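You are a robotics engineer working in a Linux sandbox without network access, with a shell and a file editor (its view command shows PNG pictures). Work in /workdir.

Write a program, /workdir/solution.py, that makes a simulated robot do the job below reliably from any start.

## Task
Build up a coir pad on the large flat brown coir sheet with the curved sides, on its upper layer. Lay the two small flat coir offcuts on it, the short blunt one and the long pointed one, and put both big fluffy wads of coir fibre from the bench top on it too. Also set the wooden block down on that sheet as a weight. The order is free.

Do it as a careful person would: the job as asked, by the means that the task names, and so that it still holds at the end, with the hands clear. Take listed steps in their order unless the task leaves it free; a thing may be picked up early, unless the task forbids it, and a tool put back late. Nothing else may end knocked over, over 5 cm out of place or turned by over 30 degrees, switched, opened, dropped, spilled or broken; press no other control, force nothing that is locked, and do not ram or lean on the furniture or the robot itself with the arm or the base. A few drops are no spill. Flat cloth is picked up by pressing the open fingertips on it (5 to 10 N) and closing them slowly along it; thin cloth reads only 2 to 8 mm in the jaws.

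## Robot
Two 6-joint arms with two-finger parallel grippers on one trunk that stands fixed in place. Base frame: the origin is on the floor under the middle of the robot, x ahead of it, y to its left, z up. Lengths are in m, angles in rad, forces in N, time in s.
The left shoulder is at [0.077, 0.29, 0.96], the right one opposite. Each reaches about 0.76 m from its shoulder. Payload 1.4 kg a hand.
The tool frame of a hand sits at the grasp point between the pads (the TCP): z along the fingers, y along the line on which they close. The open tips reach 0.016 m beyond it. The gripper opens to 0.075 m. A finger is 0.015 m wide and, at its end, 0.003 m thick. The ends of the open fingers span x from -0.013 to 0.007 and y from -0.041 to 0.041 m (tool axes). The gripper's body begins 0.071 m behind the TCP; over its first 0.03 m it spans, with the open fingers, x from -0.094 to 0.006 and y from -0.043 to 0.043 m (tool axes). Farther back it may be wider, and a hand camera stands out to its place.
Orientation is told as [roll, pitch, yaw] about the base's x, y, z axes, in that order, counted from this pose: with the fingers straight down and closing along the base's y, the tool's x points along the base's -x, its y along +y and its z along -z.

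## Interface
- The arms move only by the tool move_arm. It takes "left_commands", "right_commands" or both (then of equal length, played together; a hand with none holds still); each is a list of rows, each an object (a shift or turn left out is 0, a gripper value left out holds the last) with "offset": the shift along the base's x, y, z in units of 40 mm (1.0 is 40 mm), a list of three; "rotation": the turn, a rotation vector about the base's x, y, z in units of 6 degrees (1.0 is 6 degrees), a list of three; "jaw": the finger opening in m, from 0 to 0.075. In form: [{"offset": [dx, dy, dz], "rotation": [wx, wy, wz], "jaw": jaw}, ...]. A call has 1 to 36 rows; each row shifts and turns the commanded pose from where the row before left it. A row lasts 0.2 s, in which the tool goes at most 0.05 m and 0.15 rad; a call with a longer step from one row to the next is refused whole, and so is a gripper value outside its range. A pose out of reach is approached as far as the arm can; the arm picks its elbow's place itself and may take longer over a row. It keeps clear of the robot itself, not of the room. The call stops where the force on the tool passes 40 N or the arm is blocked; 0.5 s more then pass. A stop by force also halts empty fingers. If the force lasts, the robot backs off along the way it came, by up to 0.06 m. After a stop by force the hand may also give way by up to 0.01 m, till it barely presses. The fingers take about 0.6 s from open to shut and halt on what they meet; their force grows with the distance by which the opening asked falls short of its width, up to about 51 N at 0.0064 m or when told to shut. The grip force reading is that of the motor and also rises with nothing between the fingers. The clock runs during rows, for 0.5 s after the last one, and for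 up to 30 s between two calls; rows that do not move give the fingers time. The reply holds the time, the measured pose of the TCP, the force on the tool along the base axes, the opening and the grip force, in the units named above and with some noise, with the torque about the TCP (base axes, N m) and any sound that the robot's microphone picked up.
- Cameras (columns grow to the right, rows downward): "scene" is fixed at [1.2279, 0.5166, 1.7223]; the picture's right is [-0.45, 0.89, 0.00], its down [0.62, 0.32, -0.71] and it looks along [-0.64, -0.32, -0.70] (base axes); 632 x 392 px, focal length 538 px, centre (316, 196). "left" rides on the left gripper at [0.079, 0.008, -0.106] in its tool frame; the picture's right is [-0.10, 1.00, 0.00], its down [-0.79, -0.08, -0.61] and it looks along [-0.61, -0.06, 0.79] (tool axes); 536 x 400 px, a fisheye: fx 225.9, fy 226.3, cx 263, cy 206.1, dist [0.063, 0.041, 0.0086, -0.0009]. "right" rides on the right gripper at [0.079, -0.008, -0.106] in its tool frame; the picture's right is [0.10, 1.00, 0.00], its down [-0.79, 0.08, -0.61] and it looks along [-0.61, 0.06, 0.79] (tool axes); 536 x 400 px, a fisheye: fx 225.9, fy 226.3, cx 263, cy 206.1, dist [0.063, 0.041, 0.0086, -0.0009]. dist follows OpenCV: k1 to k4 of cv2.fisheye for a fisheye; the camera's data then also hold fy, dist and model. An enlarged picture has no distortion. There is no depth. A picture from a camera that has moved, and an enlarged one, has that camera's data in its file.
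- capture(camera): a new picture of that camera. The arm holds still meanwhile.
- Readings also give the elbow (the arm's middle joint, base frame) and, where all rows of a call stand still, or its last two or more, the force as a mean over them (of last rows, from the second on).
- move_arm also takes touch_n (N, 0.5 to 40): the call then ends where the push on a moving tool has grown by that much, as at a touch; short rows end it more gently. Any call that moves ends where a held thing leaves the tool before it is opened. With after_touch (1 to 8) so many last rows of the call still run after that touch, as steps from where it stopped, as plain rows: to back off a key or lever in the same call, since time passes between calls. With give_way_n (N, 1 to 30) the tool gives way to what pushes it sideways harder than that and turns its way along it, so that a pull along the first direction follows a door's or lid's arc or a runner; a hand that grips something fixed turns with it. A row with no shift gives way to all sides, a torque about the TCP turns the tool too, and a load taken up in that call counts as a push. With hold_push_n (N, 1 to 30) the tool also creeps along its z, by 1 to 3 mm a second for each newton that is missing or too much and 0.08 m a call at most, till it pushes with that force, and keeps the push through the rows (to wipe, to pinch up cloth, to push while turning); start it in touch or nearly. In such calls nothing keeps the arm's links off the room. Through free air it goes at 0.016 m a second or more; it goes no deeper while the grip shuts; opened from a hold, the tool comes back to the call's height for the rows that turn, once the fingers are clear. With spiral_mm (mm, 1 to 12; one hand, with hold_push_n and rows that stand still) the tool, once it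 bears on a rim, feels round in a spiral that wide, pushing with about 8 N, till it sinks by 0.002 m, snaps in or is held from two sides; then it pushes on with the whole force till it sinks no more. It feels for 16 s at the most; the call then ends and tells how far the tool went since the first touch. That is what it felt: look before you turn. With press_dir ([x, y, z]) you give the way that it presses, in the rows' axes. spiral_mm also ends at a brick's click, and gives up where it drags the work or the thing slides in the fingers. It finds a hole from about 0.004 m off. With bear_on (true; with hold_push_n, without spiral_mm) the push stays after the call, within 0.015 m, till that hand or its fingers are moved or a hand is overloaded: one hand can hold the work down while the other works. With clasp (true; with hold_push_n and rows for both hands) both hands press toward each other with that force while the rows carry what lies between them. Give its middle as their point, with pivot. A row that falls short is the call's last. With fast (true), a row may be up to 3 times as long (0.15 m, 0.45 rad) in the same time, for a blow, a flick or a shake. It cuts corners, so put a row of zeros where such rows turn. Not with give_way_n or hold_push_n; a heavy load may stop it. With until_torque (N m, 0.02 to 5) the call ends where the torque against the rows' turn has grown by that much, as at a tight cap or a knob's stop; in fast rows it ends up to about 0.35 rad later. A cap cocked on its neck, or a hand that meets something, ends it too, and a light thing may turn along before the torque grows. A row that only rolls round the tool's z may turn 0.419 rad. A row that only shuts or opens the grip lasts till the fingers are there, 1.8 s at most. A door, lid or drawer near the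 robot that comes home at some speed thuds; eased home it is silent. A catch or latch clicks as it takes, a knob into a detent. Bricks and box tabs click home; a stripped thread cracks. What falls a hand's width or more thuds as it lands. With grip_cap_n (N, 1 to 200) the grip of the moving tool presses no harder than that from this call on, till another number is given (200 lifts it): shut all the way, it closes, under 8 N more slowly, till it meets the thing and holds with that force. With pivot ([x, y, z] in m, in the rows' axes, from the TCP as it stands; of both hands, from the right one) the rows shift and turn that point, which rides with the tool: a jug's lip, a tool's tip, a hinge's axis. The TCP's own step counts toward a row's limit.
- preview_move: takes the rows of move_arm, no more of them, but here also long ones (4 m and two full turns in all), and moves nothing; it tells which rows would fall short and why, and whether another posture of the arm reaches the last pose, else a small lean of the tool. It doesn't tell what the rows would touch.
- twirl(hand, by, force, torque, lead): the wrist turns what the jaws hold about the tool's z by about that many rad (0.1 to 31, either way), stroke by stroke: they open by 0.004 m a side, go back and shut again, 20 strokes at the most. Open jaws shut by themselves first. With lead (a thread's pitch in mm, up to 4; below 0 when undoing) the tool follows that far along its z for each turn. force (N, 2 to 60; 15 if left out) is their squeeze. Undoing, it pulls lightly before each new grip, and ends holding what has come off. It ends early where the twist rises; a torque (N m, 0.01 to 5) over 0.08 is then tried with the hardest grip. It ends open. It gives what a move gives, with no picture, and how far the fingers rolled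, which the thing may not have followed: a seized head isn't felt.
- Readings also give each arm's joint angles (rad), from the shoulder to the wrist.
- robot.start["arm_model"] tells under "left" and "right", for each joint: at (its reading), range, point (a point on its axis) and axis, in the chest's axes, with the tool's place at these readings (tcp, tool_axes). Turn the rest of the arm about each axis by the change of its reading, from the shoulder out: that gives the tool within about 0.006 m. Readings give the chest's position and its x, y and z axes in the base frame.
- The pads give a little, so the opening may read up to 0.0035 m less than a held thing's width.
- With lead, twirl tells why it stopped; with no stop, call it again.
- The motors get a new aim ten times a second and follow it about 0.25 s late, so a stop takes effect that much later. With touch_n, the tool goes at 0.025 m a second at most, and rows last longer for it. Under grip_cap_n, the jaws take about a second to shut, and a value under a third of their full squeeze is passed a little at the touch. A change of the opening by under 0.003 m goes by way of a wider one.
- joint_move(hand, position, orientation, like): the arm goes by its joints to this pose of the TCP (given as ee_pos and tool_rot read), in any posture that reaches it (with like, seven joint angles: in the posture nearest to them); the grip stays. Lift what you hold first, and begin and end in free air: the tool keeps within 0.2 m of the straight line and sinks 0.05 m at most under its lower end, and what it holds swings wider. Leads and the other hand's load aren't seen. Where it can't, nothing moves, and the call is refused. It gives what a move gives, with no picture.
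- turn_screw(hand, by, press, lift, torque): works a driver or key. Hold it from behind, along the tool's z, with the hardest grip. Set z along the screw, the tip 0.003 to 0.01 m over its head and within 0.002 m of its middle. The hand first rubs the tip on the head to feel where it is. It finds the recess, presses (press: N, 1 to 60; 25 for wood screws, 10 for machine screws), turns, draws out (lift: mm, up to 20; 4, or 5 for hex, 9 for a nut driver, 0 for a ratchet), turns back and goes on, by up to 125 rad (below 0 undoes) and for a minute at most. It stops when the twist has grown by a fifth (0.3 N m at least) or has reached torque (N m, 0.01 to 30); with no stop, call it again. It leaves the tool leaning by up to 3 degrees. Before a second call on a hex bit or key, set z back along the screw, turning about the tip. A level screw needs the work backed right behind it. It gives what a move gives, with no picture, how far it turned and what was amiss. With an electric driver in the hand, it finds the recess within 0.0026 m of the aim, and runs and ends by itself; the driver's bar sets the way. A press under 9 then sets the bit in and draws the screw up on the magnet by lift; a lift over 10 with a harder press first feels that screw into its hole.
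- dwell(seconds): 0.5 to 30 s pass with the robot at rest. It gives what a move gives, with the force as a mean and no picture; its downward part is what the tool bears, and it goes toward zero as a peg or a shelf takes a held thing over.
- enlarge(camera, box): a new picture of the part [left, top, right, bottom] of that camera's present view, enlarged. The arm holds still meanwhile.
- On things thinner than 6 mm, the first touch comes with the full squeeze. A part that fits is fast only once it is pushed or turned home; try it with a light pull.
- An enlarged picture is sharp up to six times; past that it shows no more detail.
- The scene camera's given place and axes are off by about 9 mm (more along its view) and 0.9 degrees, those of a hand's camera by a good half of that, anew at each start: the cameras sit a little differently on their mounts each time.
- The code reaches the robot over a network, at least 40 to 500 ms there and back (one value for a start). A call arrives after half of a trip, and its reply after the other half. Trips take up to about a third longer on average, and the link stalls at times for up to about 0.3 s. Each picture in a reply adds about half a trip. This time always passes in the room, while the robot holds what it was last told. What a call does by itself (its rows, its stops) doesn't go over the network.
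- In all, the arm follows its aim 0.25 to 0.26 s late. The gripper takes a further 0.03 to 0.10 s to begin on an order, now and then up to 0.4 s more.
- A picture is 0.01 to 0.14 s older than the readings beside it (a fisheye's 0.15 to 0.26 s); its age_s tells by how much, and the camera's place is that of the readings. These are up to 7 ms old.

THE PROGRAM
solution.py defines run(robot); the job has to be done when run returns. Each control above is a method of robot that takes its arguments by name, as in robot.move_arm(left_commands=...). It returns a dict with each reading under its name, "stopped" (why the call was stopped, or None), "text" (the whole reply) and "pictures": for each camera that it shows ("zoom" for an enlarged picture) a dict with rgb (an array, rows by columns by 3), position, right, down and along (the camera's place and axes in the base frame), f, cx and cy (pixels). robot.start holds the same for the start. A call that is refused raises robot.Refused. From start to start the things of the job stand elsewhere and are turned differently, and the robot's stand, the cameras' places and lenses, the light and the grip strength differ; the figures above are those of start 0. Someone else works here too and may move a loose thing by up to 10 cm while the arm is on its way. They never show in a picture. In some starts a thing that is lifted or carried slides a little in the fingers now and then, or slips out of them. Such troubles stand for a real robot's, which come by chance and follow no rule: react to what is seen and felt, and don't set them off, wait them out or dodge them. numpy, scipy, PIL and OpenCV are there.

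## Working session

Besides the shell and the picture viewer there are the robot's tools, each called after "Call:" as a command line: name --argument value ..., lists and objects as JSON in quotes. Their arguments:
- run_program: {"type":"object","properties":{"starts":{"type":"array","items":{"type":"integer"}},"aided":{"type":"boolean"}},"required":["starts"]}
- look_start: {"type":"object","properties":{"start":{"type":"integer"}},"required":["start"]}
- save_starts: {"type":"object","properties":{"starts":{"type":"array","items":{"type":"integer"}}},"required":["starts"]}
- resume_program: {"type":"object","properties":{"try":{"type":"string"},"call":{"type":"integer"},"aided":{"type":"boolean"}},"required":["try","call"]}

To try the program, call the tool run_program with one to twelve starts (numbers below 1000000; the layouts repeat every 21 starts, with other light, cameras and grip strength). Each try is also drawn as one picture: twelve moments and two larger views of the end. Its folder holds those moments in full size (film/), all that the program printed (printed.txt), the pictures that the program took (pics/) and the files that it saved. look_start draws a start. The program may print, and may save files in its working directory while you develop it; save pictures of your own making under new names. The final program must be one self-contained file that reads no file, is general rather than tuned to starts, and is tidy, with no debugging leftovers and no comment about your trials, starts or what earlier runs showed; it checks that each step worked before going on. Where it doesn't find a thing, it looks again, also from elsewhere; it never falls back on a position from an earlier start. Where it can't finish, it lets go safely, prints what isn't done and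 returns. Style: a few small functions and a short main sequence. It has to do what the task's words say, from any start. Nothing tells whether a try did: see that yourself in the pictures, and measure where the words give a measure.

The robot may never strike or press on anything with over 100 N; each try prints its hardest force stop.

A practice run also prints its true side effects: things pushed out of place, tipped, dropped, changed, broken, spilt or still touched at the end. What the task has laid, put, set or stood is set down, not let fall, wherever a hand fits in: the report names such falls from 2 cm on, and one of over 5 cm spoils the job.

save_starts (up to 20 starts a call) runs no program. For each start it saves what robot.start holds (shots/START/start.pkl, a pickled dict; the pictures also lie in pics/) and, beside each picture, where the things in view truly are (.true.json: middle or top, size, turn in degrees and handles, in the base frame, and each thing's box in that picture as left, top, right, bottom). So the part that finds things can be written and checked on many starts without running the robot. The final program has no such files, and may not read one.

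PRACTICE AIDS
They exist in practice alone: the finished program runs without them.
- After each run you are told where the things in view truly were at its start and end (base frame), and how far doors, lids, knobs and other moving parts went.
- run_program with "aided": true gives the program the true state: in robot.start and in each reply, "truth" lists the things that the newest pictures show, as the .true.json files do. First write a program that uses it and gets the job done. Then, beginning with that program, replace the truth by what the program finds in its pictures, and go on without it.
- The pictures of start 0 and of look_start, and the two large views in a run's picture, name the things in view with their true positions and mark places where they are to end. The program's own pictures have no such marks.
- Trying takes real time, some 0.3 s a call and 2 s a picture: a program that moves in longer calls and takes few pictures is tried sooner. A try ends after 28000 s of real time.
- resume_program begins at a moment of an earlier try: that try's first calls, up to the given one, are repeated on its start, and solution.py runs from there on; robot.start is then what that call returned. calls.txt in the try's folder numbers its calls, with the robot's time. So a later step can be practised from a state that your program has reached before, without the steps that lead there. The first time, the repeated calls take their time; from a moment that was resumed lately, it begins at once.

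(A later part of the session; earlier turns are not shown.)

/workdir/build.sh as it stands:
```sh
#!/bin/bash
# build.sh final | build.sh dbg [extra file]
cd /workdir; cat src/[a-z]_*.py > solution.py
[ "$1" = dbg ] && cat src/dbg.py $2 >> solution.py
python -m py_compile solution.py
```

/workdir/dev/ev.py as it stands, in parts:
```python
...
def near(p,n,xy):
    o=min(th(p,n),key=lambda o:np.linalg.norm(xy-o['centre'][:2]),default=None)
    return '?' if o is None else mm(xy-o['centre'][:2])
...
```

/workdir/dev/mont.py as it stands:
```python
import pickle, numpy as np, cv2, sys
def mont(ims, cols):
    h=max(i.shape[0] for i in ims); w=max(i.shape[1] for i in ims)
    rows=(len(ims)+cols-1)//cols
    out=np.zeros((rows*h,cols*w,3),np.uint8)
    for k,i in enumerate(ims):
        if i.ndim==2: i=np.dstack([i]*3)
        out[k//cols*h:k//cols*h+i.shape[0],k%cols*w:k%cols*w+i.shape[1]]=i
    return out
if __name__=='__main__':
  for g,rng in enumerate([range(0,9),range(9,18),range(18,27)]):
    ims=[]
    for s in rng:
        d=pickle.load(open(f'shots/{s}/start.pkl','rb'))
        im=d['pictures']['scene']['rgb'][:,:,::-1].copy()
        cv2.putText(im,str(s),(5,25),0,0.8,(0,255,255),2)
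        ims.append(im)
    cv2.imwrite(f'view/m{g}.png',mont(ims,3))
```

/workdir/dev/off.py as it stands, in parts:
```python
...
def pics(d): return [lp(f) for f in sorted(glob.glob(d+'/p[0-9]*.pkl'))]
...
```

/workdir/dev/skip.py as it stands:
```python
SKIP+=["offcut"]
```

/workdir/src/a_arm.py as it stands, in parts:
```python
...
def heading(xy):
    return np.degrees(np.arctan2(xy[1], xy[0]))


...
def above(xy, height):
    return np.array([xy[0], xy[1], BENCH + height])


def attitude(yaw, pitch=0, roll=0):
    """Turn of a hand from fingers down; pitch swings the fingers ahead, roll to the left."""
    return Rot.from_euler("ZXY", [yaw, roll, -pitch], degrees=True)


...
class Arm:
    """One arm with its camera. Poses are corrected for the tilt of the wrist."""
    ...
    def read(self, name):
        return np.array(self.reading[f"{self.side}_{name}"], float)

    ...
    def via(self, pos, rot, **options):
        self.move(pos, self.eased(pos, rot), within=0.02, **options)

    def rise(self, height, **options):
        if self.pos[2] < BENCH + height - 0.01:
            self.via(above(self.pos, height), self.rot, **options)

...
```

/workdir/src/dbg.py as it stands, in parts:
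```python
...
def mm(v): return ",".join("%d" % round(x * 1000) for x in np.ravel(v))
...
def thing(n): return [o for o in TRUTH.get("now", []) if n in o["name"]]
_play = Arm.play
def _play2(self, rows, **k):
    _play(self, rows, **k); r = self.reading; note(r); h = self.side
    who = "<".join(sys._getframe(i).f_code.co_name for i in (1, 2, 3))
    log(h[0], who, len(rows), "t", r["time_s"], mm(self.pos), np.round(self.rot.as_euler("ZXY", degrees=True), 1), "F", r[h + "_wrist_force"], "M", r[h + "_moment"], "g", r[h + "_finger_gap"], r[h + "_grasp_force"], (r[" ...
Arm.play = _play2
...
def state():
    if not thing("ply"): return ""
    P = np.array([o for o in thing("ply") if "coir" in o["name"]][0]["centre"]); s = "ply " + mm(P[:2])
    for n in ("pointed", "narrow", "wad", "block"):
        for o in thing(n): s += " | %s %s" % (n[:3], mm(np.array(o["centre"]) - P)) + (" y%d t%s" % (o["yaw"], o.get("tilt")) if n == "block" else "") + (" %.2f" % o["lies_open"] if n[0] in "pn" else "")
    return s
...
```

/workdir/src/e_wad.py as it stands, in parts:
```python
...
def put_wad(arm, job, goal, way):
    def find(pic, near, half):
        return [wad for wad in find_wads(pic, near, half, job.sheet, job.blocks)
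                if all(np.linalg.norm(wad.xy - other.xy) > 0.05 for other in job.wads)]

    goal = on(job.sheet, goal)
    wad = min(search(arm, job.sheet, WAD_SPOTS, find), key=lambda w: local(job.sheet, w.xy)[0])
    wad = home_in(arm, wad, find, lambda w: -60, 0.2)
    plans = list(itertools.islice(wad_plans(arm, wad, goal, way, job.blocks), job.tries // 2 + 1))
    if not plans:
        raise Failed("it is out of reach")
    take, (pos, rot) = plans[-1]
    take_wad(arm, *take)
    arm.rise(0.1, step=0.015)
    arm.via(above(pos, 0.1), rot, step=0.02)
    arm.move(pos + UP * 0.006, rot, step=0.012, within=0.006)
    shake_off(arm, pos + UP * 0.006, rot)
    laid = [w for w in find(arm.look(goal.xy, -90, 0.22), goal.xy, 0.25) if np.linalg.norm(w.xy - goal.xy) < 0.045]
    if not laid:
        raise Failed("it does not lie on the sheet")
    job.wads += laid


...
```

Call:
run_program --starts '[1,9,19,4,7]' --aided true

```text
start 1: the program ran to its end; ended at 184 s after 109 calls; force stops 0; side effects: none; picture: runs/025_start1/film.png
truly, at the start (base frame, m): narrow coir offcut middle [0.43, -0.3, 0.751], its own corners [[0.388, -0.296, 0.751], [0.4, -0.327, 0.751], [0.468, -0.303, 0.751], [0.464, -0.276, 0.751]], 100% lying open; pale coir ply middle [0.465, -0.079, 0.752], its own corners [[0.296, -0.015, 0.752], [0.299, -0.114, 0.752], [0.632, -0.176, 0.752], [0.637, 0.007, 0.752]], 100% lying open; pointed coir offcut middle [0.317, -0.232, 0.751], its own corners [[0.239, -0.234, 0.751], [0.239, -0.24, 0.751], [0.397, -0.233, 0.751], [0.392, -0.204, 0.751]], 100% lying open; coir wad middle [0.433, 0.113, 0.77]; coir wad middle [0.601, 0.132, 0.763]; wooden pressing block middle [0.53, 0.337, 0.77], turned 116.0 degrees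; long coir sheet middle [0.475, -0.079, 0.751], its own corners [[0.276, -0.014, 0.751], [0.278, -0.114, 0.751], [0.672, -0.176, 0.751], [0.679, 0.004, 0.751]], 100% lying open
truly, at the end (base frame, m): narrow coir offcut middle [0.43, -0.3, 0.751], its own corners [[0.388, -0.296, 0.751], [0.4, -0.327, 0.751], [0.468, -0.303, 0.751], [0.464, -0.276, 0.751]], 100% lying open; pale coir ply middle [0.463, -0.103, 0.752], its own corners [[0.286, -0.068, 0.752], [0.305, -0.165, 0.752], [0.644, -0.171, 0.752], [0.619, 0.011, 0.752]], 100% lying open; pointed coir offcut middle [0.317, -0.232, 0.751], its own corners [[0.239, -0.234, 0.751], [0.239, -0.24, 0.751], [0.397, -0.233, 0.751], [0.392, -0.204, 0.751]], 100% lying open; coir wad middle [0.346, -0.083, 0.772]; coir wad middle [0.57, -0.093, 0.765]; wooden pressing block middle [0.483, -0.063, 0.772], turned 100.0 degrees; stapler arm middle [0.395, 0.548, 0.788], turned to -0.0 degrees (shut 0.0, open 5.0); black stapler middle [0.395, 0.55, 0.77], turned -82.0 degrees; plywood glue board middle [0.57, 0.535, 0.754], turned -90.0 degrees; wooden stirring stick middle [0.56, 0.635, 0.753], turned 2.0 degrees; long coir sheet middle [0.473, -0.101, 0.751], its own corners [[0.266, -0.07, 0.751], [0.284, -0.169, 0.751], [0.683, -0.165, 0.751], [0.66, 0.014, 0.751]], 100% lying open
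truly, parts that move: stapler arm turns from 0 (shut) to 5 (open) degrees: -0 at the start, -0 to -0 on the way, -0 at the end

start 9: the program ran to its end; ended at 668 s after 340 calls; force stops 1, the hardest at 40 N; side effects: none; picture: runs/025_start9/film.png
truly, at the start (base frame, m): narrow coir offcut middle [0.43, -0.35, 0.751], its own corners [[0.388, -0.346, 0.751], [0.4, -0.377, 0.751], [0.468, -0.353, 0.751], [0.464, -0.326, 0.751]], 100% lying open; pale coir ply middle [0.465, -0.129, 0.752], its own corners [[0.296, -0.065, 0.752], [0.299, -0.164, 0.752], [0.632, -0.226, 0.752], [0.637, -0.043, 0.752]], 100% lying open; pointed coir offcut middle [0.317, -0.282, 0.751], its own corners [[0.239, -0.284, 0.751], [0.239, -0.29, 0.751], [0.397, -0.283, 0.751], [0.392, -0.254, 0.751]], 100% lying open; coir wad middle [0.433, 0.063, 0.77]; coir wad middle [0.601, 0.082, 0.763]; wooden pressing block middle [0.737, 0.218, 0.77], turned -137.0 degrees; long coir sheet middle [0.475, -0.129, 0.751], its own corners [[0.276, -0.064, 0.751], [0.278, -0.164, 0.751], [0.672, -0.226, 0.751], [0.679, -0.046, 0.751]], 100% lying open
truly, at the end (base frame, m): narrow coir offcut middle [0.43, -0.35, 0.751], its own corners [[0.388, -0.346, 0.751], [0.4, -0.377, 0.751], [0.468, -0.353, 0.751], [0.464, -0.326, 0.751]], 100% lying open; pale coir ply middle [0.445, -0.125, 0.752], its own corners [[0.276, -0.06, 0.752], [0.278, -0.159, 0.752], [0.611, -0.223, 0.752], [0.618, -0.04, 0.752]], 100% lying open; pointed coir offcut middle [0.317, -0.282, 0.751], its own corners [[0.239, -0.284, 0.751], [0.239, -0.29, 0.751], [0.397, -0.283, 0.751], [0.392, -0.254, 0.751]], 100% lying open; coir wad middle [0.378, -0.115, 0.772]; coir wad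 middle [0.561, -0.123, 0.765]; wooden pressing block middle [0.752, 0.215, 0.77], turned -136.0 degrees; stapler arm middle [0.395, 0.498, 0.788], turned to -0.0 degrees (shut 0.0, open 5.0); black stapler middle [0.395, 0.5, 0.77], turned -82.0 degrees; plywood glue board middle [0.57, 0.485, 0.754], turned -90.0 degrees; long coir sheet middle [0.455, -0.125, 0.751], its own corners [[0.256, -0.059, 0.75], [0.257, -0.159, 0.75], [0.651, -0.224, 0.751], [0.659, -0.043, 0.751]], 100% lying open; wooden stirring stick middle [0.56, 0.585, 0.753], turned 2.0 degrees; kitchen scale middle [0.48, 0.71, 0.759], turned 90.0 degrees
truly, parts that move: stapler arm turns from 0 (shut) to 5 (open) degrees: -0 at the start, -0 to -0 on the way, -0 at the end
Not done: block: it is out of reach

start 19: the program ran to its end; ended at 190 s after 117 calls; force stops 0; side effects: none; picture: runs/025_start19/film.png
truly, at the start (base frame, m): narrow coir offcut middle [0.48, -0.3, 0.751], its own corners [[0.438, -0.296, 0.751], [0.45, -0.327, 0.751], [0.518, -0.303, 0.751], [0.514, -0.276, 0.751]], 100% lying open; pale coir ply middle [0.515, -0.079, 0.752], its own corners [[0.346, -0.015, 0.752], [0.349, -0.114, 0.752], [0.682, -0.176, 0.752], [0.687, 0.007, 0.752]], 100% lying open; pointed coir offcut middle [0.367, -0.232, 0.751], its own corners [[0.289, -0.234, 0.751], [0.289, -0.24, 0.751], [0.447, -0.233, 0.751], [0.442, -0.204, 0.751]], 100% lying open; coir wad middle [0.483, 0.113, 0.77]; coir wad middle [0.651, 0.132, 0.763]; wooden pressing block middle [0.558, 0.373, 0.77], turned 89.0 degrees; long coir sheet middle [0.525, -0.079, 0.751], its own corners [[0.326, -0.014, 0.751], [0.328, -0.114, 0.751], [0.722, -0.176, 0.751], [0.729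, 0.004, 0.751]], 100% lying open; stapler arm middle [0.445, 0.548, 0.788], turned to -0.0 degrees (shut 0.0, open 5.0); black stapler middle [0.445, 0.55, 0.77], turned -82.0 degrees
truly, at the end (base frame, m): narrow coir offcut middle [0.48, -0.3, 0.751], its own corners [[0.438, -0.296, 0.751], [0.45, -0.327, 0.751], [0.518, -0.303, 0.751], [0.514, -0.276, 0.751]], 100% lying open; pale coir ply middle [0.526, -0.096, 0.752], its own corners [[0.35, -0.053, 0.752], [0.365, -0.151, 0.752], [0.703, -0.173, 0.752], [0.686, 0.01, 0.752]], 100% lying open; pointed coir offcut middle [0.367, -0.232, 0.751], its own corners [[0.289, -0.234, 0.751], [0.289, -0.24, 0.751], [0.447, -0.233, 0.751], [0.442, -0.204, 0.751]], 100% lying open; coir wad middle [0.425, -0.073, 0.772]; coir wad middle [0.616, -0.077, 0.765]; wooden pressing block middle [0.527, -0.068, 0.772], turned 100.0 degrees; stapler arm middle [0.445, 0.548, 0.788], turned to -0.0 degrees (shut 0.0, open 5.0); black stapler middle [0.445, 0.55, 0.77], turned -82.0 degrees; plywood glue board middle [0.62, 0.535, 0.754], turned -90.0 degrees
truly, parts that move: stapler arm turns from 0 (shut) to 5 (open) degrees: -0 at the start, -0 to -0 on the way, -0 at the end

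start 4: the program ran to its end; ended at 190 s after 105 calls; force stops 0; side effects: none; picture: runs/025_start4/film.png
truly, at the start (base frame, m): narrow coir offcut middle [0.38, -0.25, 0.751], its own corners [[0.338, -0.246, 0.751], [0.35, -0.277, 0.751], [0.418, -0.253, 0.751], [0.414, -0.226, 0.751]], 100% lying open; pale coir ply middle [0.415, -0.029, 0.752], its own corners [[0.246, 0.035, 0.752], [0.249, -0.064, 0.752], [0.582, -0.126, 0.752], [0.587, 0.057, 0.752]], 100% lying open; pointed coir offcut middle [0.267, -0.182, 0.751], its own corners [[0.189, -0.184, 0.751], [0.189, -0.19, 0.751], [0.347, -0.183, 0.751], [0.342, -0.154, 0.751]], 100% lying open; coir wad middle [0.383, 0.163, 0.77]; coir wad middle [0.551, 0.182, 0.763]; wooden pressing block middle [0.405, 0.329, 0.77], turned -95.0 degrees; long coir sheet middle [0.425, -0.029, 0.751], its own corners [[0.226, 0.036, 0.751], [0.228, -0.064, 0.751], [0.622, -0.126, 0.751], [0.629, 0.054, 0.751]], 100% lying open
truly, at the end (base frame, m): narrow coir offcut middle [0.38, -0.25, 0.751], its own corners [[0.338, -0.246, 0.751], [0.35, -0.277, 0.751], [0.418, -0.253, 0.751], [0.414, -0.226, 0.751]], 100% lying open; pale coir ply middle [0.417, -0.039, 0.752], its own corners [[0.245, 0.012, 0.752], [0.254, -0.086, 0.752], [0.591, -0.124, 0.752], [0.583, 0.06, 0.752]], 100% lying open; pointed coir offcut middle [0.267, -0.182, 0.751], its own corners [[0.189, -0.184, 0.751], [0.189, -0.19, 0.751], [0.347, -0.183, 0.751], [0.342, -0.154, 0.751]], 100% lying open; coir wad middle [0.295, -0.009, 0.772]; coir wad middle [0.534, -0.02, 0.765]; wooden pressing block middle [0.433, -0.014, 0.772], turned -81.0 degrees; stapler arm middle [0.345, 0.598, 0.788], turned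 to -0.0 degrees (shut 0.0, open 5.0); black stapler middle [0.345, 0.6, 0.77], turned -82.0 degrees; plywood glue board middle [0.52, 0.585, 0.754], turned -90.0 degrees; wooden stirring stick middle [0.51, 0.685, 0.753], turned 2.0 degrees
truly, parts that move: stapler arm turns from 0 (shut) to 5 (open) degrees: -0 at the start, -0 to -0 on the way, -0 at the end

start 7: the program ran to its end; ended at 186 s after 105 calls; force stops 0; side effects: none; picture: runs/025_start7/film.png
truly, at the start (base frame, m): narrow coir offcut middle [0.48, -0.25, 0.751], its own corners [[0.438, -0.246, 0.751], [0.45, -0.277, 0.751], [0.518, -0.253, 0.751], [0.514, -0.226, 0.751]], 100% lying open; pale coir ply middle [0.515, -0.029, 0.752], its own corners [[0.346, 0.035, 0.752], [0.349, -0.064, 0.752], [0.682, -0.126, 0.752], [0.687, 0.057, 0.752]], 100% lying open; pointed coir offcut middle [0.367, -0.182, 0.751], its own corners [[0.289, -0.184, 0.751], [0.289, -0.19, 0.751], [0.447, -0.183, 0.751], [0.442, -0.154, 0.751]], 100% lying open; coir wad middle [0.483, 0.163, 0.77]; coir wad middle [0.651, 0.182, 0.763]; wooden pressing block middle [0.669, 0.301, 0.77], turned 47.0 degrees; long coir sheet middle [0.525, -0.029, 0.751], its own corners [[0.326, 0.036, 0.751], [0.328, -0.064, 0.751], [0.722, -0.126, 0.751], [0.729, 0.054, 0.751]], 100% lying open
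truly, at the end (base frame, m): narrow coir offcut middle [0.48, -0.25, 0.751], its own corners [[0.438, -0.246, 0.751], [0.45, -0.277, 0.751], [0.518, -0.253, 0.751], [0.514, -0.226, 0.751]], 100% lying open; pale coir ply middle [0.521, -0.037, 0.752], its own corners [[0.349, 0.017, 0.752], [0.357, -0.081, 0.752], [0.692, -0.126, 0.752], [0.689, 0.058, 0.752]], 100% lying open; pointed coir offcut middle [0.367, -0.182, 0.751], its own corners [[0.289, -0.184, 0.751], [0.289, -0.19, 0.751], [0.447, -0.183, 0.751], [0.442, -0.154, 0.751]], 100% lying open; coir wad middle [0.435, -0.012, 0.772]; coir wad middle [0.631, -0.02, 0.765]; wooden pressing block middle [0.528, -0.008, 0.772], turned -79.0 degrees; stapler arm middle [0.445, 0.598, 0.788], turned to -0.0 degrees (shut 0.0, open 5.0); black stapler middle [0.445, 0.6, 0.77], turned -82.0 degrees; plywood glue board middle [0.62, 0.585, 0.754], turned -90.0 degrees
truly, parts that move: stapler arm turns from 0 (shut) to 5 (open) degrees: -0 at the start, -0 to -0 on the way, -0 at the end
```

```bash
cd /workdir && for d in runs/025_*; do echo $d; cat $d/res.txt; done
```

```text
runs/025_start1
   grip 0.01 452,164,770 [ -9. -25. -24.]
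   release 0.0056 391,-1,786 [ -1. -22. -20.]
first wad tries 1 t 92.8 p10 ply 463,-103 | poi -146,-129,-1 1.00 | nar -33,-197,-1 1.00 | wad -117,20,20 | wad 138,235,11 | blo 67,440,18 y116 t0
   grip 0.0062 582,118,767 [-23.  26. -23.]
   release 0.006 543,-64,787 [-81.  22. -28.]
second wad tries 1 t 140.1 p13 ply 463,-103 | poi -146,-129,-1 1.00 | nar -33,-197,-1 1.00 | wad -117,20,20 | wad 105,11,13 | blo 67,440,18 y116 t0
   grip 0.0576 526,345,773 [-65.   0. -32.]
   release 0.0576 483,-44,780 [-81.   1. -33.]
block tries 1 t 179.8 p19 ply 463,-103 | poi -146,-129,-1 1.00 | nar -33,-197,-1 1.00 | wad -117,20,20 | wad 107,10,13 | blo 20,40,20 y100 t0
runs/025_start19
   grip 0.0085 498,146,771 [ -8. -29. -26.]
   release 0.0082 429,-32,787 [  1. -22. -21.]
first wad tries 1 t 90.3 p10 ply 527,-97 | poi -160,-135,-1 1.00 | nar -47,-203,-1 1.00 | wad -101,23,20 | wad 124,229,11 | blo 31,470,18 y89 t0
   grip 0.0102 637,104,767 [-17.  23. -34.]
   release 0.01 586,-84,785 [-80.  22. -32.]
second wad tries 1 t 140.0 p13 ply 525,-96 | poi -158,-136,-1 1.00 | nar -45,-204,-1 1.00 | wad -101,23,20 | wad 91,15,13 | blo 33,469,18 y89 t0
   grip 0.0582 553,388,775 [-86.  -0. -32.]
   release 0.0576 520,-65,790 [-79.   0. -33.]
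block tries 1 t 185.6 p19 ply 526,-96 | poi -159,-136,-1 1.00 | nar -46,-204,-1 1.00 | wad -101,23,20 | wad 90,19,13 | blo 1,28,20 y100 t0
runs/025_start4
   grip 0.0091 427,193,776 [-12. -23. -30.]
   release 0.0048 345,41,786 [ -1. -22. -21.]
first wad tries 1 t 90.7 p10 ply 415,-40 | poi -148,-142,-1 1.00 | nar -35,-210,-1 1.00 | wad -123,31,20 | wad 136,222,11 | blo -10,369,18 y-95 t0
   grip 0.0084 545,166,776 [-21.  27. -23.]
   release 0.0046 501,-26,786 [-81.  23. -20.]
second wad tries 1 t 149.1 p13 ply 417,-39 | poi -150,-143,-1 1.00 | nar -37,-211,-1 1.00 | wad -122,30,20 | wad 117,19,13 | blo -12,368,18 y-95 t0
   grip 0.0578 407,335,777 [-95.   0. -24.]
   release 0.0578 435,2,777 [-81.   0. -24.]
block tries 1 t 186.5 p19 ply 417,-39 | poi -150,-143,-1 1.00 | nar -37,-211,-1 1.00 | wad -122,30,20 | wad 117,19,13 | blo 16,25,20 y-81 t0
runs/025_start7
   grip 0.011 493,210,770 [ -5. -25. -23.]
   release 0.011 438,37,788 [ -1. -22. -21.]
first wad tries 1 t 82.4 p10 ply 520,-38 | poi -153,-144,-1 1.00 | nar -40,-212,-1 1.00 | wad -79,26,20 | wad 131,220,11 | blo 149,339,18 y47 t0
   grip 0.0101 650,166,766 [-18.  26. -30.]
   release 0.0055 597,-25,788 [-81.  22. -28.]
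second wad tries 1 t 136.5 p13 ply 521,-37 | poi -154,-145,-1 1.00 | nar -41,-213,-1 1.00 | wad -80,25,20 | wad 110,17,13 | blo 148,338,18 y47 t0
   grip 0.058 657,292,778 [ 47.  -1. -40.]
   release 0.058 526,10,784 [-81.   1. -41.]
block tries 1 t 181.8 p19 ply 521,-37 | poi -154,-145,-1 1.00 | nar -41,-213,-1 1.00 | wad -86,25,20 | wad 110,17,13 | blo 7,29,20 y-79 t0
runs/025_start9
   grip 0.011 441,98,773 [ -7. -25. -23.]
   release 0.0107 381,-84,787 [  1. -23. -20.]
first wad tries 1 t 107.7 p10 ply 450,-128 | poi -133,-154,-1 1.00 | nar -20,-222,-1 1.00 | wad -67,11,20 | wad 151,210,11 | blo 287,346,18 y-137 t0
   grip 0.0093 606,58,766 [-17.  25. -34.]
   release 0.009 544,-136,789 [-79.  23. -33.]
second wad tries 1 t 175.9 p13 ply 445,-125 | poi -128,-157,-1 1.00 | nar -15,-225,-1 1.00 | wad -67,10,20 | wad 116,2,13 | blo 292,343,18 y-137 t0
   FAILED p17 _Finit2<set_block<attempt<_attempt2 it is out of reach
   FAILED p21 _Finit2<set_block<attempt<_attempt2 it is out of reach
   FAILED p25 _Finit2<set_block<attempt<_attempt2 it is out of reach
   FAILED p29 _Finit2<set_block<attempt<_attempt2 it is out of reach
   FAILED p33 _Finit2<set_block<attempt<_attempt2 it is out of reach
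   FAILED p37 _Finit2<set_block<attempt<_attempt2 it is out of reach
block tries 6 t 663.7 p37 ply 445,-125 | poi -128,-157,-1 1.00 | nar -15,-225,-1 1.00 | wad -67,10,20 | wad 116,2,13 | blo 307,340,18 y-136 t0
```

View /workdir/runs/025_start1/film.png

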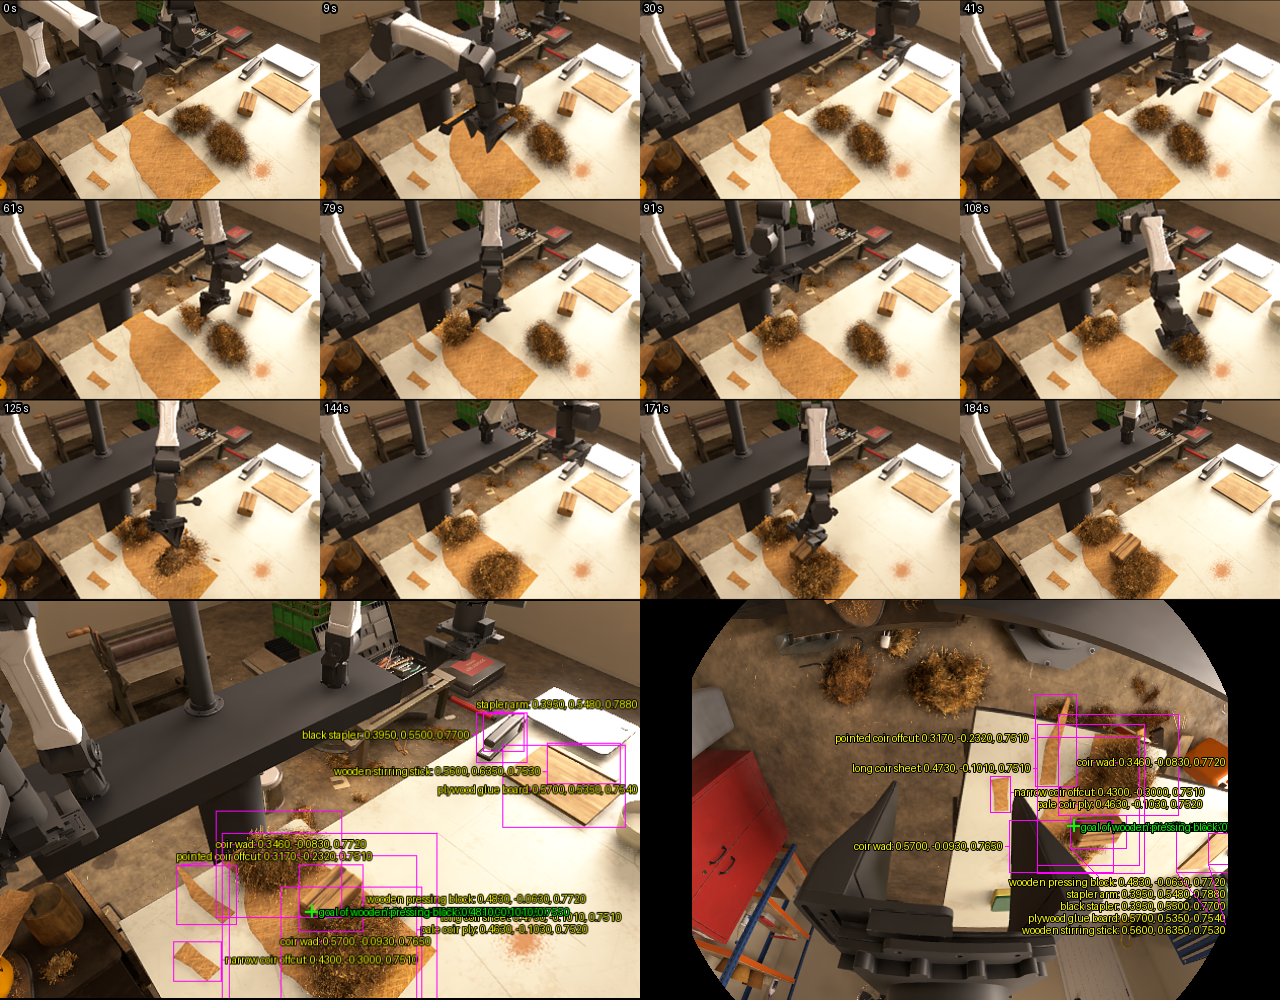

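```bash
cd /workdir && sed -n '/picture 8/,/second wad/p' runs/025_start1/log.txt | cut -c1-200; cat dev/off.py; ls runs/025_start1/film
```

```text
picture 8 _picture2<look<search
l _play2<move<travel 6 t 36.1 421,136,943 [-60.    1.3  -6.3] F [-4.9, 3.6, -2.6] M [-0.03, -0.03, -0.07] g 0.075 0.1  
picture 9 _picture2<look<home_in
l _play2<move<via 13 t 40.5 433,172,860 [ -9.1 -25.3 -21.1] F [3.9, -1.4, 0.1] M [0.06, 0.06, -0.02] g 0.075 0.0  
l _play2<move<via 1 t 41.3 432,177,857 [ -5.9 -22.7 -19.7] F [-3.6, 1.0, -2.8] M [-0.04, -0.1, -0.07] g 0.075 0.1  
l _play2<move<travel 2 t 42.2 440,174,823 [ -6.6 -22.2 -21.2] F [-0.2, 1.0, 1.3] M [-0.07, 0.09, 0.02] g 0.075 0.0  
l _play2<move<travel 1 t 43.0 436,175,812 [ -6.5 -22.  -20.1] F [-0.4, 0.9, 1.6] M [-0.02, 0.07, 0.02] g 0.075 0.0  
l _play2<press<take_wad 20 t 47.6 443,173,777 [ -7.2 -22.4 -21.9] F [-3.7, 0.8, 10.2] M [0.26, -0.06, 0.01] g 0.0748 0.0  
l _play2<press<take_wad 4 t 48.9 443,173,777 [ -7.2 -22.4 -21.9] F [-2.8, 1.5, 8.9] M [0.21, -0.13, 0.07] g 0.0748 0.0  
l _play2<press<stroke 23 t 60.9 451,164,770 [ -8.4 -25.  -24. ] F [-2.2, 0.4, 8.3] M [-0.1, 0.0, 0.01] g 0.0116 12.3  
l _play2<grip<_grip2 3 t 62.1 452,164,770 [ -8.5 -24.9 -24.3] F [-0.2, 0.0, 7.2] M [-0.16, 0.03, 0.02] g 0.01 15.0  
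##    grip 0.01 452,164,770 [ -9. -25. -24.]
l _play2<move<via 6 t 64.4 430,175,822 [ -5.5 -22.  -18.6] F [0.6, 0.5, -2.0] M [-0.07, -0.01, 0.0] g 0.0068 12.6  
l _play2<move<via 3 t 66.1 451,166,848 [ -8.6 -24.2 -23.8] F [1.7, -0.6, -2.4] M [0.04, 0.03, -0.03] g 0.0056 18.9  
l _play2<move<via 9 t 68.4 392,-1,859 [ -1.9 -24.9 -21. ] F [-5.2, 5.2, 0.3] M [-0.03, 0.03, -0.07] g 0.0056 18.9  
l _play2<move<put_wad 7 t 70.4 392,1,791 [ -0.9 -22.4 -20.4] F [-5.0, 4.1, 3.1] M [-0.07, -0.05, -0.03] g 0.0056 19.1  
l _play2<move<put_wad 1 t 71.2 391,-1,786 [ -0.8 -22.2 -20.4] F [1.0, 1.7, 4.0] M [0.01, 0.06, -0.05] g 0.0056 19.4  
##    release 0.0056 391,-1,786 [ -1. -22. -20.]
l _play2<release<_release2 8 t 78.7 389,-1,783 [ -0.7 -22.2 -20.3] F [-2.1, 2.1, 2.3] M [-0.05, -0.04, -0.02] g 0.075 0.1  
l _play2<move<via 5 t 80.3 371,15,819 [ -0.9 -21.2 -19.2] F [3.4, -1.3, -1.4] M [-0.04, -0.06, 0.02] g 0.075 0.0  
l _play2<shake_off<put_wad 3 t 85.9 368,17,817 [ -0.8 -20.6 -18.7] F [0.6, -0.8, -1.6] M [0.0, 0.01, 0.0] g 0.0 0.1  
l _play2<move<via 2 t 86.8 368,18,858 [ -0.8 -20.6 -18.7] F [-1.2, 1.4, -1.9] M [-0.08, -0.11, 0.02] g 0.0 0.1  
l _play2<move<travel 18 t 91.0 362,-18,964 [-88.1  13.6  -9.5] F [-1.0, 1.0, -1.8] M [-0.06, 0.01, 0.07] g 0.0748 0.1  
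l _play2<move<travel 1 t 91.8 360,-18,977 [-89.8  10.   -9.9] F [-3.2, 2.3, -1.4] M [-0.01, -0.05, 0.08] g 0.0748 0.0  
picture 10 _picture2<look<put_wad
## first wad tries 1 t 92.8 p10 ply 463,-103 | poi -146,-129,-1 1.00 | nar -33,-197,-1 1.00 | wad -117,20,20 | wad 138,235,11 | blo 67,440,18 y116 t0
l _play2<move<travel 7 t 94.9 472,148,981 [-89.3  11.6  -2.3] F [-7.0, 3.1, -2.9] M [-0.06, -0.05, 0.09] g 0.0748 0.2  
picture 11 _picture2<look<search
l _play2<move<travel 7 t 98.2 525,163,941 [-59.2  13.5 -17.3] F [-5.8, 1.7, -0.1] M [0.02, -0.03, -0.06] g 0.0748 0.1  
picture 12 _picture2<look<home_in
l _play2<move<via 8 t 101.7 568,120,857 [-22.3  18.7 -27.6] F [-9.4, 4.4, -0.9] M [-0.01, 0.07, -0.07] g 0.0748 0.1  
l _play2<move<via 1 t 102.5 572,114,861 [-22.1  21.9 -27.2] F [-9.5, 5.9, 0.0] M [-0.03, -0.07, -0.03] g 0.0748 0.1  
l _play2<move<travel 2 t 103.4 570,117,813 [-24.5  22.8 -20.3] F [9.3, -4.8, 0.7] M [0.04, 0.08, 0.03] g 0.0748 0.1  
l _play2<press<take_wad 20 t 108.0 569,117,779 [-24.8  23.2 -20.1] F [-4.7, 3.2, 8.2] M [-0.24, 0.2, -0.04] g 0.0746 0.1  
l _play2<press<take_wad 4 t 109.3 569,117,779 [-24.8  23.2 -20.1] F [-1.0, 0.3, 8.4] M [-0.29, 0.23, -0.03] g 0.0746 0.0  
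l _play2<press<stroke 23 t 117.7 581,118,767 [-23.4  25.6 -22.9] F [-7.3, 3.3, 8.2] M [-0.02, -0.08, -0.08] g 0.0112 8.1  
l _play2<grip<_grip2 3 t 119.1 582,118,767 [-23.2  25.5 -23.2] F [-0.8, 0.0, 5.6] M [0.05, -0.09, -0.03] g 0.0062 23.1  
##    grip 0.0062 582,118,767 [-23.  26. -23.]
l _play2<move<via 6 t 121.0 565,119,811 [-24.2  23.4 -21.5] F [11.3, -7.3, -1.3] M [0.1, 0.08, 0.01] g 0.006 21.6  
l _play2<move<via 3 t 122.3 583,115,848 [-21.7  24.7 -26.7] F [7.0, -4.1, -1.4] M [-0.05, 0.02, 0.01] g 0.006 21.0  
l _play2<move<via 10 t 124.8 545,-62,865 [-79.3  27.6 -30.2] F [-8.3, 7.4, 0.7] M [-0.05, 0.02, 0.05] g 0.006 22.1  
l _play2<move<via 1 t 125.9 542,-68,849 [-81.4  24.  -30.2] F [-9.7, 8.4, -0.3] M [0.04, -0.06, 0.02] g 0.006 22.0  
l _play2<move<put_wad 6 t 127.6 543,-64,787 [-81.3  22.3 -28.2] F [2.2, -2.6, 0.7] M [0.05, 0.08, -0.05] g 0.006 21.0  
##    release 0.006 543,-64,787 [-81.  22. -28.]
l _play2<release<_release2 8 t 129.8 543,-64,786 [-81.3  22.3 -28.2] F [-7.2, 4.9, 1.0] M [-0.04, -0.03, -0.03] g 0.0748 0.1  
l _play2<move<via 4 t 131.2 531,-51,817 [-81.2  21.8 -28. ] F [1.8, -3.0, -1.0] M [-0.03, -0.13, -0.07] g 0.0748 0.0  
l _play2<shake_off<put_wad 3 t 136.7 528,-48,816 [-81.   21.  -27.3] F [2.1, -1.8, -0.8] M [0.02, 0.03, 0.04] g 0.0 0.1  
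l _play2<move<via 2 t 137.7 527,-48,856 [-81.2  20.9 -27.1] F [-1.4, 1.0, -3.8] M [-0.06, -0.09, -0.04] g 0.0 0.0  
l _play2<move<travel 4 t 139.1 499,-10,946 [-85.9  22.3 -16.6] F [0.7, -1.1, -1.5] M [-0.09, -0.05, 0.04] g 0.0744 0.0  
picture 13 _picture2<look<put_wad
## second wad tries 1 t 140.1 p13 ply 463,-103 | poi -146,-129,-1 1.00 | nar -33,-197,-1 1.00 | wad -117,20,20 | wad 105,11,13 | blo 67,440,18 y116 t0
import glob,pickle,cv2,numpy as np,sys
from mont import mont
for _f in sorted(glob.glob('/workdir/src/[a-z]_*.py')): exec(compile(open(_f).read(),_f,'exec'))
np.set_printoptions(precision=3,suppress=True,linewidth=200)
def lp(f):
    p=pickle.load(open(f,'rb')); p['rgb']=cv2.imdecode(p['rgb'],1); p['file']=f; return p
def pics(d): return [lp(f) for f in sorted(glob.glob(d+'/p[0-9]*.pkl'))]
def runs(n): return sorted(glob.glob('/workdir/runs/%s_*'%n),key=lambda d:int(d.split('start')[-1]))
def th(p,n): return [o for o in p['truth'] if n in o['name']]
def tc(p,n,i=0): return np.array(th(p,n)[i]['centre'][:2])
def mm(v): return ",".join("%d" % round(x * 1000) for x in np.ravel(v))
def img(v):
    im=np.clip(v.rgb[:,:,::-1]*220,0,255).astype(np.uint8); im[~v.seen]=im[~v.seen]//2+np.uint8([80,0,0]); return np.ascontiguousarray(im)
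def gray(a,lo,hi): return cv2.applyColorMap(np.clip((a-lo)/(hi-lo)*255,0,255).astype(np.uint8),cv2.COLORMAP_JET)
def draw(im,v,xy,col=(0,255,0)): cv2.polylines(im,[np.round(v.cells(np.array(xy)[:,:2])).astype(np.int32)],True,col)
def lab(im,t): cv2.putText(im,str(t),(3,14),0,0.5,(0,255,255),1); return im
def show(ims,c): cv2.imwrite('/workdir/view/t.png',mont(ims,c))
def bear(p): return heading(p['hand'][0][:2]-[0.06,0.3 if p['side']=='left' else -0.3])
def fix(p,sag,mount):
    q=dict(p); pos,ax,g=p['hand']; T=Rot.from_rotvec(attitude(bear(p)).apply(sag)); ax=T.as_matrix()@ax
    q['position']=pos+T.apply(p['position']-pos)+ax@mount
    for k in('right','down','along'): q[k]=T.apply(p[k])
    q['hand']=pos,ax,g; return q
00_0s.png
01_9s.png
02_30s.png
03_41s.png
04_61s.png
05_79s.png
06_91s.png
07_108s.png
08_125s.png
09_144s.png
10_171s.png
11_184s.png
```

```bash
cd /workdir && sed -n '/second wad/,/FAILED p17/p' runs/025_start9/log.txt | cut -c1-220; grep -n "40 N\|force" runs/025_start9/log.txt | cut -c1-250
```

```text
## second wad tries 1 t 175.9 p13 ply 445,-125 | poi -128,-157,-1 1.00 | nar -15,-225,-1 1.00 | wad -67,10,20 | wad 116,2,13 | blo 292,343,18 y-137 t0
l _play2<move<travel 11 t 179.2 510,239,993 [-89.2   5.   -2.3] F [-4.2, 0.2, -1.7] M [-0.06, -0.19, 0.07] g 0.0751 0.2  
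picture 14 _picture2<look<search
l _play2<move<travel 8 t 183.6 635,239,902 [-65.1  23.4 -12.3] F [7.0, -1.4, 1.3] M [0.05, 0.13, -0.03] g 0.0751 0.0  
picture 15 _picture2<look<home_in
l _play2<move<via 15 t 189.3 695,211,863 [ -5.5   4.  -40.5] F [9.6, -0.6, 0.4] M [-0.01, 0.05, -0.05] g 0.0209 0.0  
l _play2<move<via 2 t 190.4 694,207,861 [ -7.9  -0.2 -38.7] F [6.8, -0.8, 0.6] M [0.03, 0.04, 0.07] g 0.0 0.0  
l _play2<move<travel 2 t 191.6 696,208,823 [ -7.8  -0.1 -39. ] F [3.0, -0.8, 1.6] M [0.03, 0.12, 0.01] g 0.0 0.0  
l _play2<move<travel 1 t 192.5 693,208,808 [ -8.2   0.  -38.6] F [7.6, -1.6, 0.9] M [0.01, 0.09, 0.06] g 0.0 0.1  
l _play2<move<travel 1 t 193.4 690,208,810 [ -8.3  -0.  -37.9] F [-2.1, 1.4, -0.5] M [-0.03, -0.03, 0.03] g 0.0 0.0  
l _play2<move<travel 1 t 194.4 692,209,811 [ -8.2  -0.  -38.3] F [1.4, -0.8, -1.9] M [0.02, -0.02, 0.01] g 0.0 0.1  
l _play2<press<draw_closer 10 t 197.1 700,208,807 [ -8.4  -0.  -40.9] F [3.2, -0.8, 1.5] M [0.04, 0.1, 0.05] g 0.0 0.0  
l _play2<press<draw_closer 20 t 201.9 636,216,765 [ -8.6   0.  -45.2] F [-6.0, 0.1, 6.6] M [0.05, -0.01, 0.03] g 0.0 0.2  
l _play2<move<via 4 t 203.4 612,219,820 [ -8.2  -0.1 -38.7] F [4.2, -1.3, -4.1] M [-0.02, -0.1, 0.0] g 0.0 0.2  
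l _play2<move<via 2 t 204.6 636,215,858 [ -9.1  -0.  -44.5] F [7.2, -1.1, -2.7] M [0.0, 0.15, 0.01] g 0.0 0.0  
l _play2<move<travel 15 t 207.9 649,234,902 [-53.4  14.6 -20.3] F [-3.2, -0.1, -0.1] M [-0.01, -0.05, 0.01] g 0.0751 0.0  REACH
l _play2<move<travel 4 t 209.5 648,233,895 [-64.8  21.3 -13.9] F [14.8, -2.3, 1.9] M [-0.07, 0.07, 0.04] g 0.0751 0.1  
picture 16 _picture2<look<home_in
l _play2<move<via 15 t 215.8 703,206,875 [ -5.8   5.2 -44.3] F [-10.3, 1.5, 1.3] M [0.04, -0.06, -0.01] g 0.0119 0.1  
l _play2<move<via 2 t 216.9 698,198,859 [ -8.3   0.2 -41.8] F [-9.2, 1.0, 0.6] M [0.05, 0.0, 0.0] g 0.0 0.0  
l _play2<move<travel 2 t 218.1 700,206,817 [ -8.   -0.1 -38.8] F [-0.5, -0.2, 0.7] M [0.04, 0.05, 0.06] g 0.0 0.0  
l _play2<press<draw_closer 10 t 220.9 705,205,806 [ -8.   -0.1 -40.1] F [-9.1, 1.2, 3.0] M [0.03, 0.09, 0.04] g 0.0 0.1  
l _play2<press<draw_closer 20 t 225.7 670,210,804 [ -8.8   0.  -52. ] F [3.7, -1.9, 6.6] M [-0.02, -0.07, 0.07] g 0.0 0.3  
l _play2<move<via 2 t 226.8 617,217,781 [ -7.8  -0.2 -37.3] F [6.6, -1.1, -2.8] M [-0.02, 0.0, 0.06] g 0.0 0.0  
l _play2<move<via 4 t 228.4 669,209,859 [-10.    0.2 -51.4] F [6.8, -0.4, -2.4] M [0.02, 0.08, -0.02] g 0.0 0.0  
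l _play2<move<travel 16 t 232.3 663,230,921 [-58.8  20.3 -20.6] F [-5.7, 1.0, 0.4] M [-0.08, -0.06, 0.04] g 0.0751 0.1  
l _play2<move<travel 2 t 233.5 650,230,880 [-64.5  20.2 -12.5] F [13.2, -2.9, 2.5] M [-0.06, 0.09, 0.01] g 0.0751 0.1  
l _play2<move<travel 1 t 234.4 660,228,914 [-63.9  24.5 -15.1] F [2.1, 1.0, 2.1] M [0.01, -0.05, 0.02] g 0.0751 0.0  
picture 17 _picture2<look<home_in
l _play2<move<via 15 t 240.9 700,205,859 [ -6.2   4.  -42.5] F [-11.0, 1.9, -0.9] M [-0.01, -0.04, 0.02] g 0.0081 0.1  
l _play2<move<via 1 t 242.1 707,203,867 [ -8.2   0.2 -43. ] F [-16.7, 2.0, -0.9] M [0.03, -0.12, 0.0] g 0.0 0.1  
l _play2<move<travel 2 t 243.2 706,206,816 [ -7.8  -0.3 -38.6] F [-15.1, 1.4, -0.2] M [0.03, -0.08, 0.04] g 0.0 0.1  
l _play2<press<draw_closer 10 t 245.9 713,206,807 [ -7.8  -0.2 -40.2] F [8.6, -1.6, 2.6] M [0.07, 0.1, 0.07] g 0.0 0.0  
l _play2<press<draw_closer 20 t 250.7 676,211,804 [ -8.6  -0.1 -51.5] F [4.7, -0.7, 6.9] M [0.09, -0.02, 0.1] g 0.0 0.2  
l _play2<move<via 2 t 251.8 621,218,780 [ -7.6  -0.4 -36.7] F [9.9, -0.9, -3.2] M [-0.04, -0.03, 0.01] g 0.0 0.2  
l _play2<move<via 4 t 253.4 675,211,858 [ -9.3  -0.2 -50.7] F [-4.0, -0.7, -0.9] M [-0.03, 0.02, 0.07] g 0.0 0.2  
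##    FAILED p17 _Finit2<set_block<attempt<_attempt2 it is out of reach
210:l _play2<press<draw_closer 20 t 445.3 646,214,768 [ -8.5  -0.2 -44.3] F [2.3, -1.0, 0.2] M [0.03, 0.02, 0.0] g 0.0 0.1 stopped in row 20 (left hand): the force on the tool passed its limit at 40 N (the reading 
```

```bash
cd /workdir && cd dev && python -c "
from off import *
p=pics('../runs/025_start1')[-1]
for o in p['truth']: print({k:v for k,v in o.items() if k not in('box',)})
" | cut -c1-600; cat ../runs/025_start1/calls.txt | sed -n 35,62p | cut -c1-120
```

```text
{'name': 'narrow coir offcut', 'centre': [0.43, -0.3, 0.751], 'corners': [[0.468, -0.303, 0.751], [0.464, -0.276, 0.751], [0.388, -0.296, 0.751], [0.4, -0.327, 0.751]], 'top_z': 0.751, 'own_corners': [[0.388, -0.296, 0.751], [0.4, -0.327, 0.751], [0.468, -0.303, 0.751], [0.464, -0.276, 0.751]], 'lies_open': 1.0}
{'name': 'pale coir ply', 'centre': [0.463, -0.103, 0.752], 'corners': [[0.644, -0.171, 0.752], [0.619, 0.011, 0.752], [0.286, -0.068, 0.752], [0.305, -0.165, 0.752]], 'top_z': 0.752, 'own_corners': [[0.286, -0.068, 0.752], [0.305, -0.165, 0.752], [0.644, -0.171, 0.752], [0.619, 0.011, 0.752]], 'lies_open': 1.0}
{'name': 'pointed coir offcut', 'centre': [0.317, -0.232, 0.751], 'corners': [[0.397, -0.233, 0.751], [0.392, -0.204, 0.751], [0.239, -0.234, 0.751], [0.239, -0.24, 0.751]], 'top_z': 0.751, 'own_corners': [[0.239, -0.234, 0.751], [0.239, -0.24, 0.751], [0.397, -0.233, 0.751], [0.392, -0.204, 0.751]], 'lies_open': 1.0}
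{'name': 'coir wad', 'centre': [0.346, -0.083, 0.772], 'corners': [[0.365, -0.015, 0.77], [0.33, -0.015, 0.766], [0.307, -0.127, 0.768], [0.382, -0.13, 0.767]], 'top_z': 0.801}
{'name': 'coir wad', 'centre': [0.57, -0.093, 0.765], 'corners': [[0.629, -0.134, 0.762], [0.551, 0.0, 0.762], [0.518, -0.127, 0.762], [0.598, -0.165, 0.756]], 'top_z': 0.784}
{'name': 'wooden pressing block', 'centre': [0.483, -0.063, 0.772], 'size': [0.11, 0.058, 0.04], 'yaw': 100.0, 'tilt': 0, 'foot_top_z': [0.752, 0.792]}
{'name': 'long coir sheet', 'centre': [0.473, -0.101, 0.751], 'corners': [[0.683, -0.165, 0.751], [0.66, 0.014, 0.751], [0.266, -0.07, 0.751], [0.284, -0.169, 0.751]], 'top_z': 0.751, 'own_corners': [[0.266, -0.07, 0.751], [0.284, -0.169, 0.751], [0.683, -0.165, 0.751], [0.66, 0.014, 0.751]], 'lies_open': 1.0}
35 47.6 s move_arm
36 48.9 s move_arm
37 60.9 s move_arm
38 62.1 s move_arm
39 64.4 s move_arm
40 66.1 s move_arm
41 68.4 s move_arm
42 70.4 s move_arm
43 71.2 s move_arm
44 78.7 s move_arm
45 80.3 s move_arm
46 85.9 s move_arm
47 86.8 s move_arm
48 91.0 s move_arm
49 91.8 s move_arm
50 92.8 s dwell
51 92.9 s capture
52 94.9 s move_arm
53 96.0 s dwell
54 96.1 s capture
55 98.2 s move_arm
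56 99.4 s dwell
57 99.4 s capture
58 101.7 s move_arm
59 102.5 s move_arm
60 103.4 s move_arm
61 108.0 s move_arm
62 109.3 s move_arm
```

```bash
cd /workdir && python - <<'E'
s=open('src/dbg.py').read()
s=s.replace('''"REACH" if "out of reach" in r["text"] else "")''','''"REACH" if "out of reach" in r["text"] else "", brief(self))''')
s=s.replace('''_play = Arm.play
''','''def plypose():
    o = [o for o in thing("ply") if "coir" in o["name"]][0]; c = np.array(o["own_corners"])
    return np.array(o["centre"]), heading(c[2] + c[3] - c[0] - c[1]) + 3.4
def brief(arm):
    if not thing("coir ply"): return ""
    P, a = plypose(); near = min([o for n in ("offcut", "wad", "block") for o in thing(n)], key=lambda o: np.linalg.norm((o["centre"] - arm.pos)[:2]))
    low = min(c[2] for c in near["corners"]) if "corners" in near else near["foot_top_z"][0]
    return "\\n        ply %s %.0f | %s %s low %s %s" % (mm(P[:2]), a, near["name"][:8], mm(near["centre"]), mm(low), near.get("tilt", ""))
_play = Arm.play
''')
s=s.replace('''P = np.array([o for o in thing("ply") if "coir" in o["name"]][0]["centre"]); s = "ply " + mm(P[:2])''','''P, a = plypose(); s = "ply %s %.0f" % (mm(P[:2]), a)''')
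s=s.replace('''mm(np.array(o["centre"]) - P))''','''mm(attitude(-a).apply(np.array(o["centre"]) - P)))''')
s=s.replace('if not thing("ply"): return ""','if not thing("coir ply"): return ""')
open('src/dbg.py','w').write(s)
s=open('src/e_wad.py').read()
s=s.replace('''    arm.rise(0.1, step=0.015)
    arm.via(above(pos, 0.1), rot, step=0.02)
''','''    arm.rise(0.16, step=0.015)
    arm.via(above(pos, 0.16), rot, step=0.02)
    for h in (0.13, 0.11, 0.09, 0.07, 0.05): arm.via(above(pos, h), rot, step=0.012)
''')
open('src/e_wad.py','w').write(s)
E
echo 'SKIP+=["offcut","block"]' > dev/skip.py; ./build.sh dbg dev/skip.py
```

```text
(no output)
```

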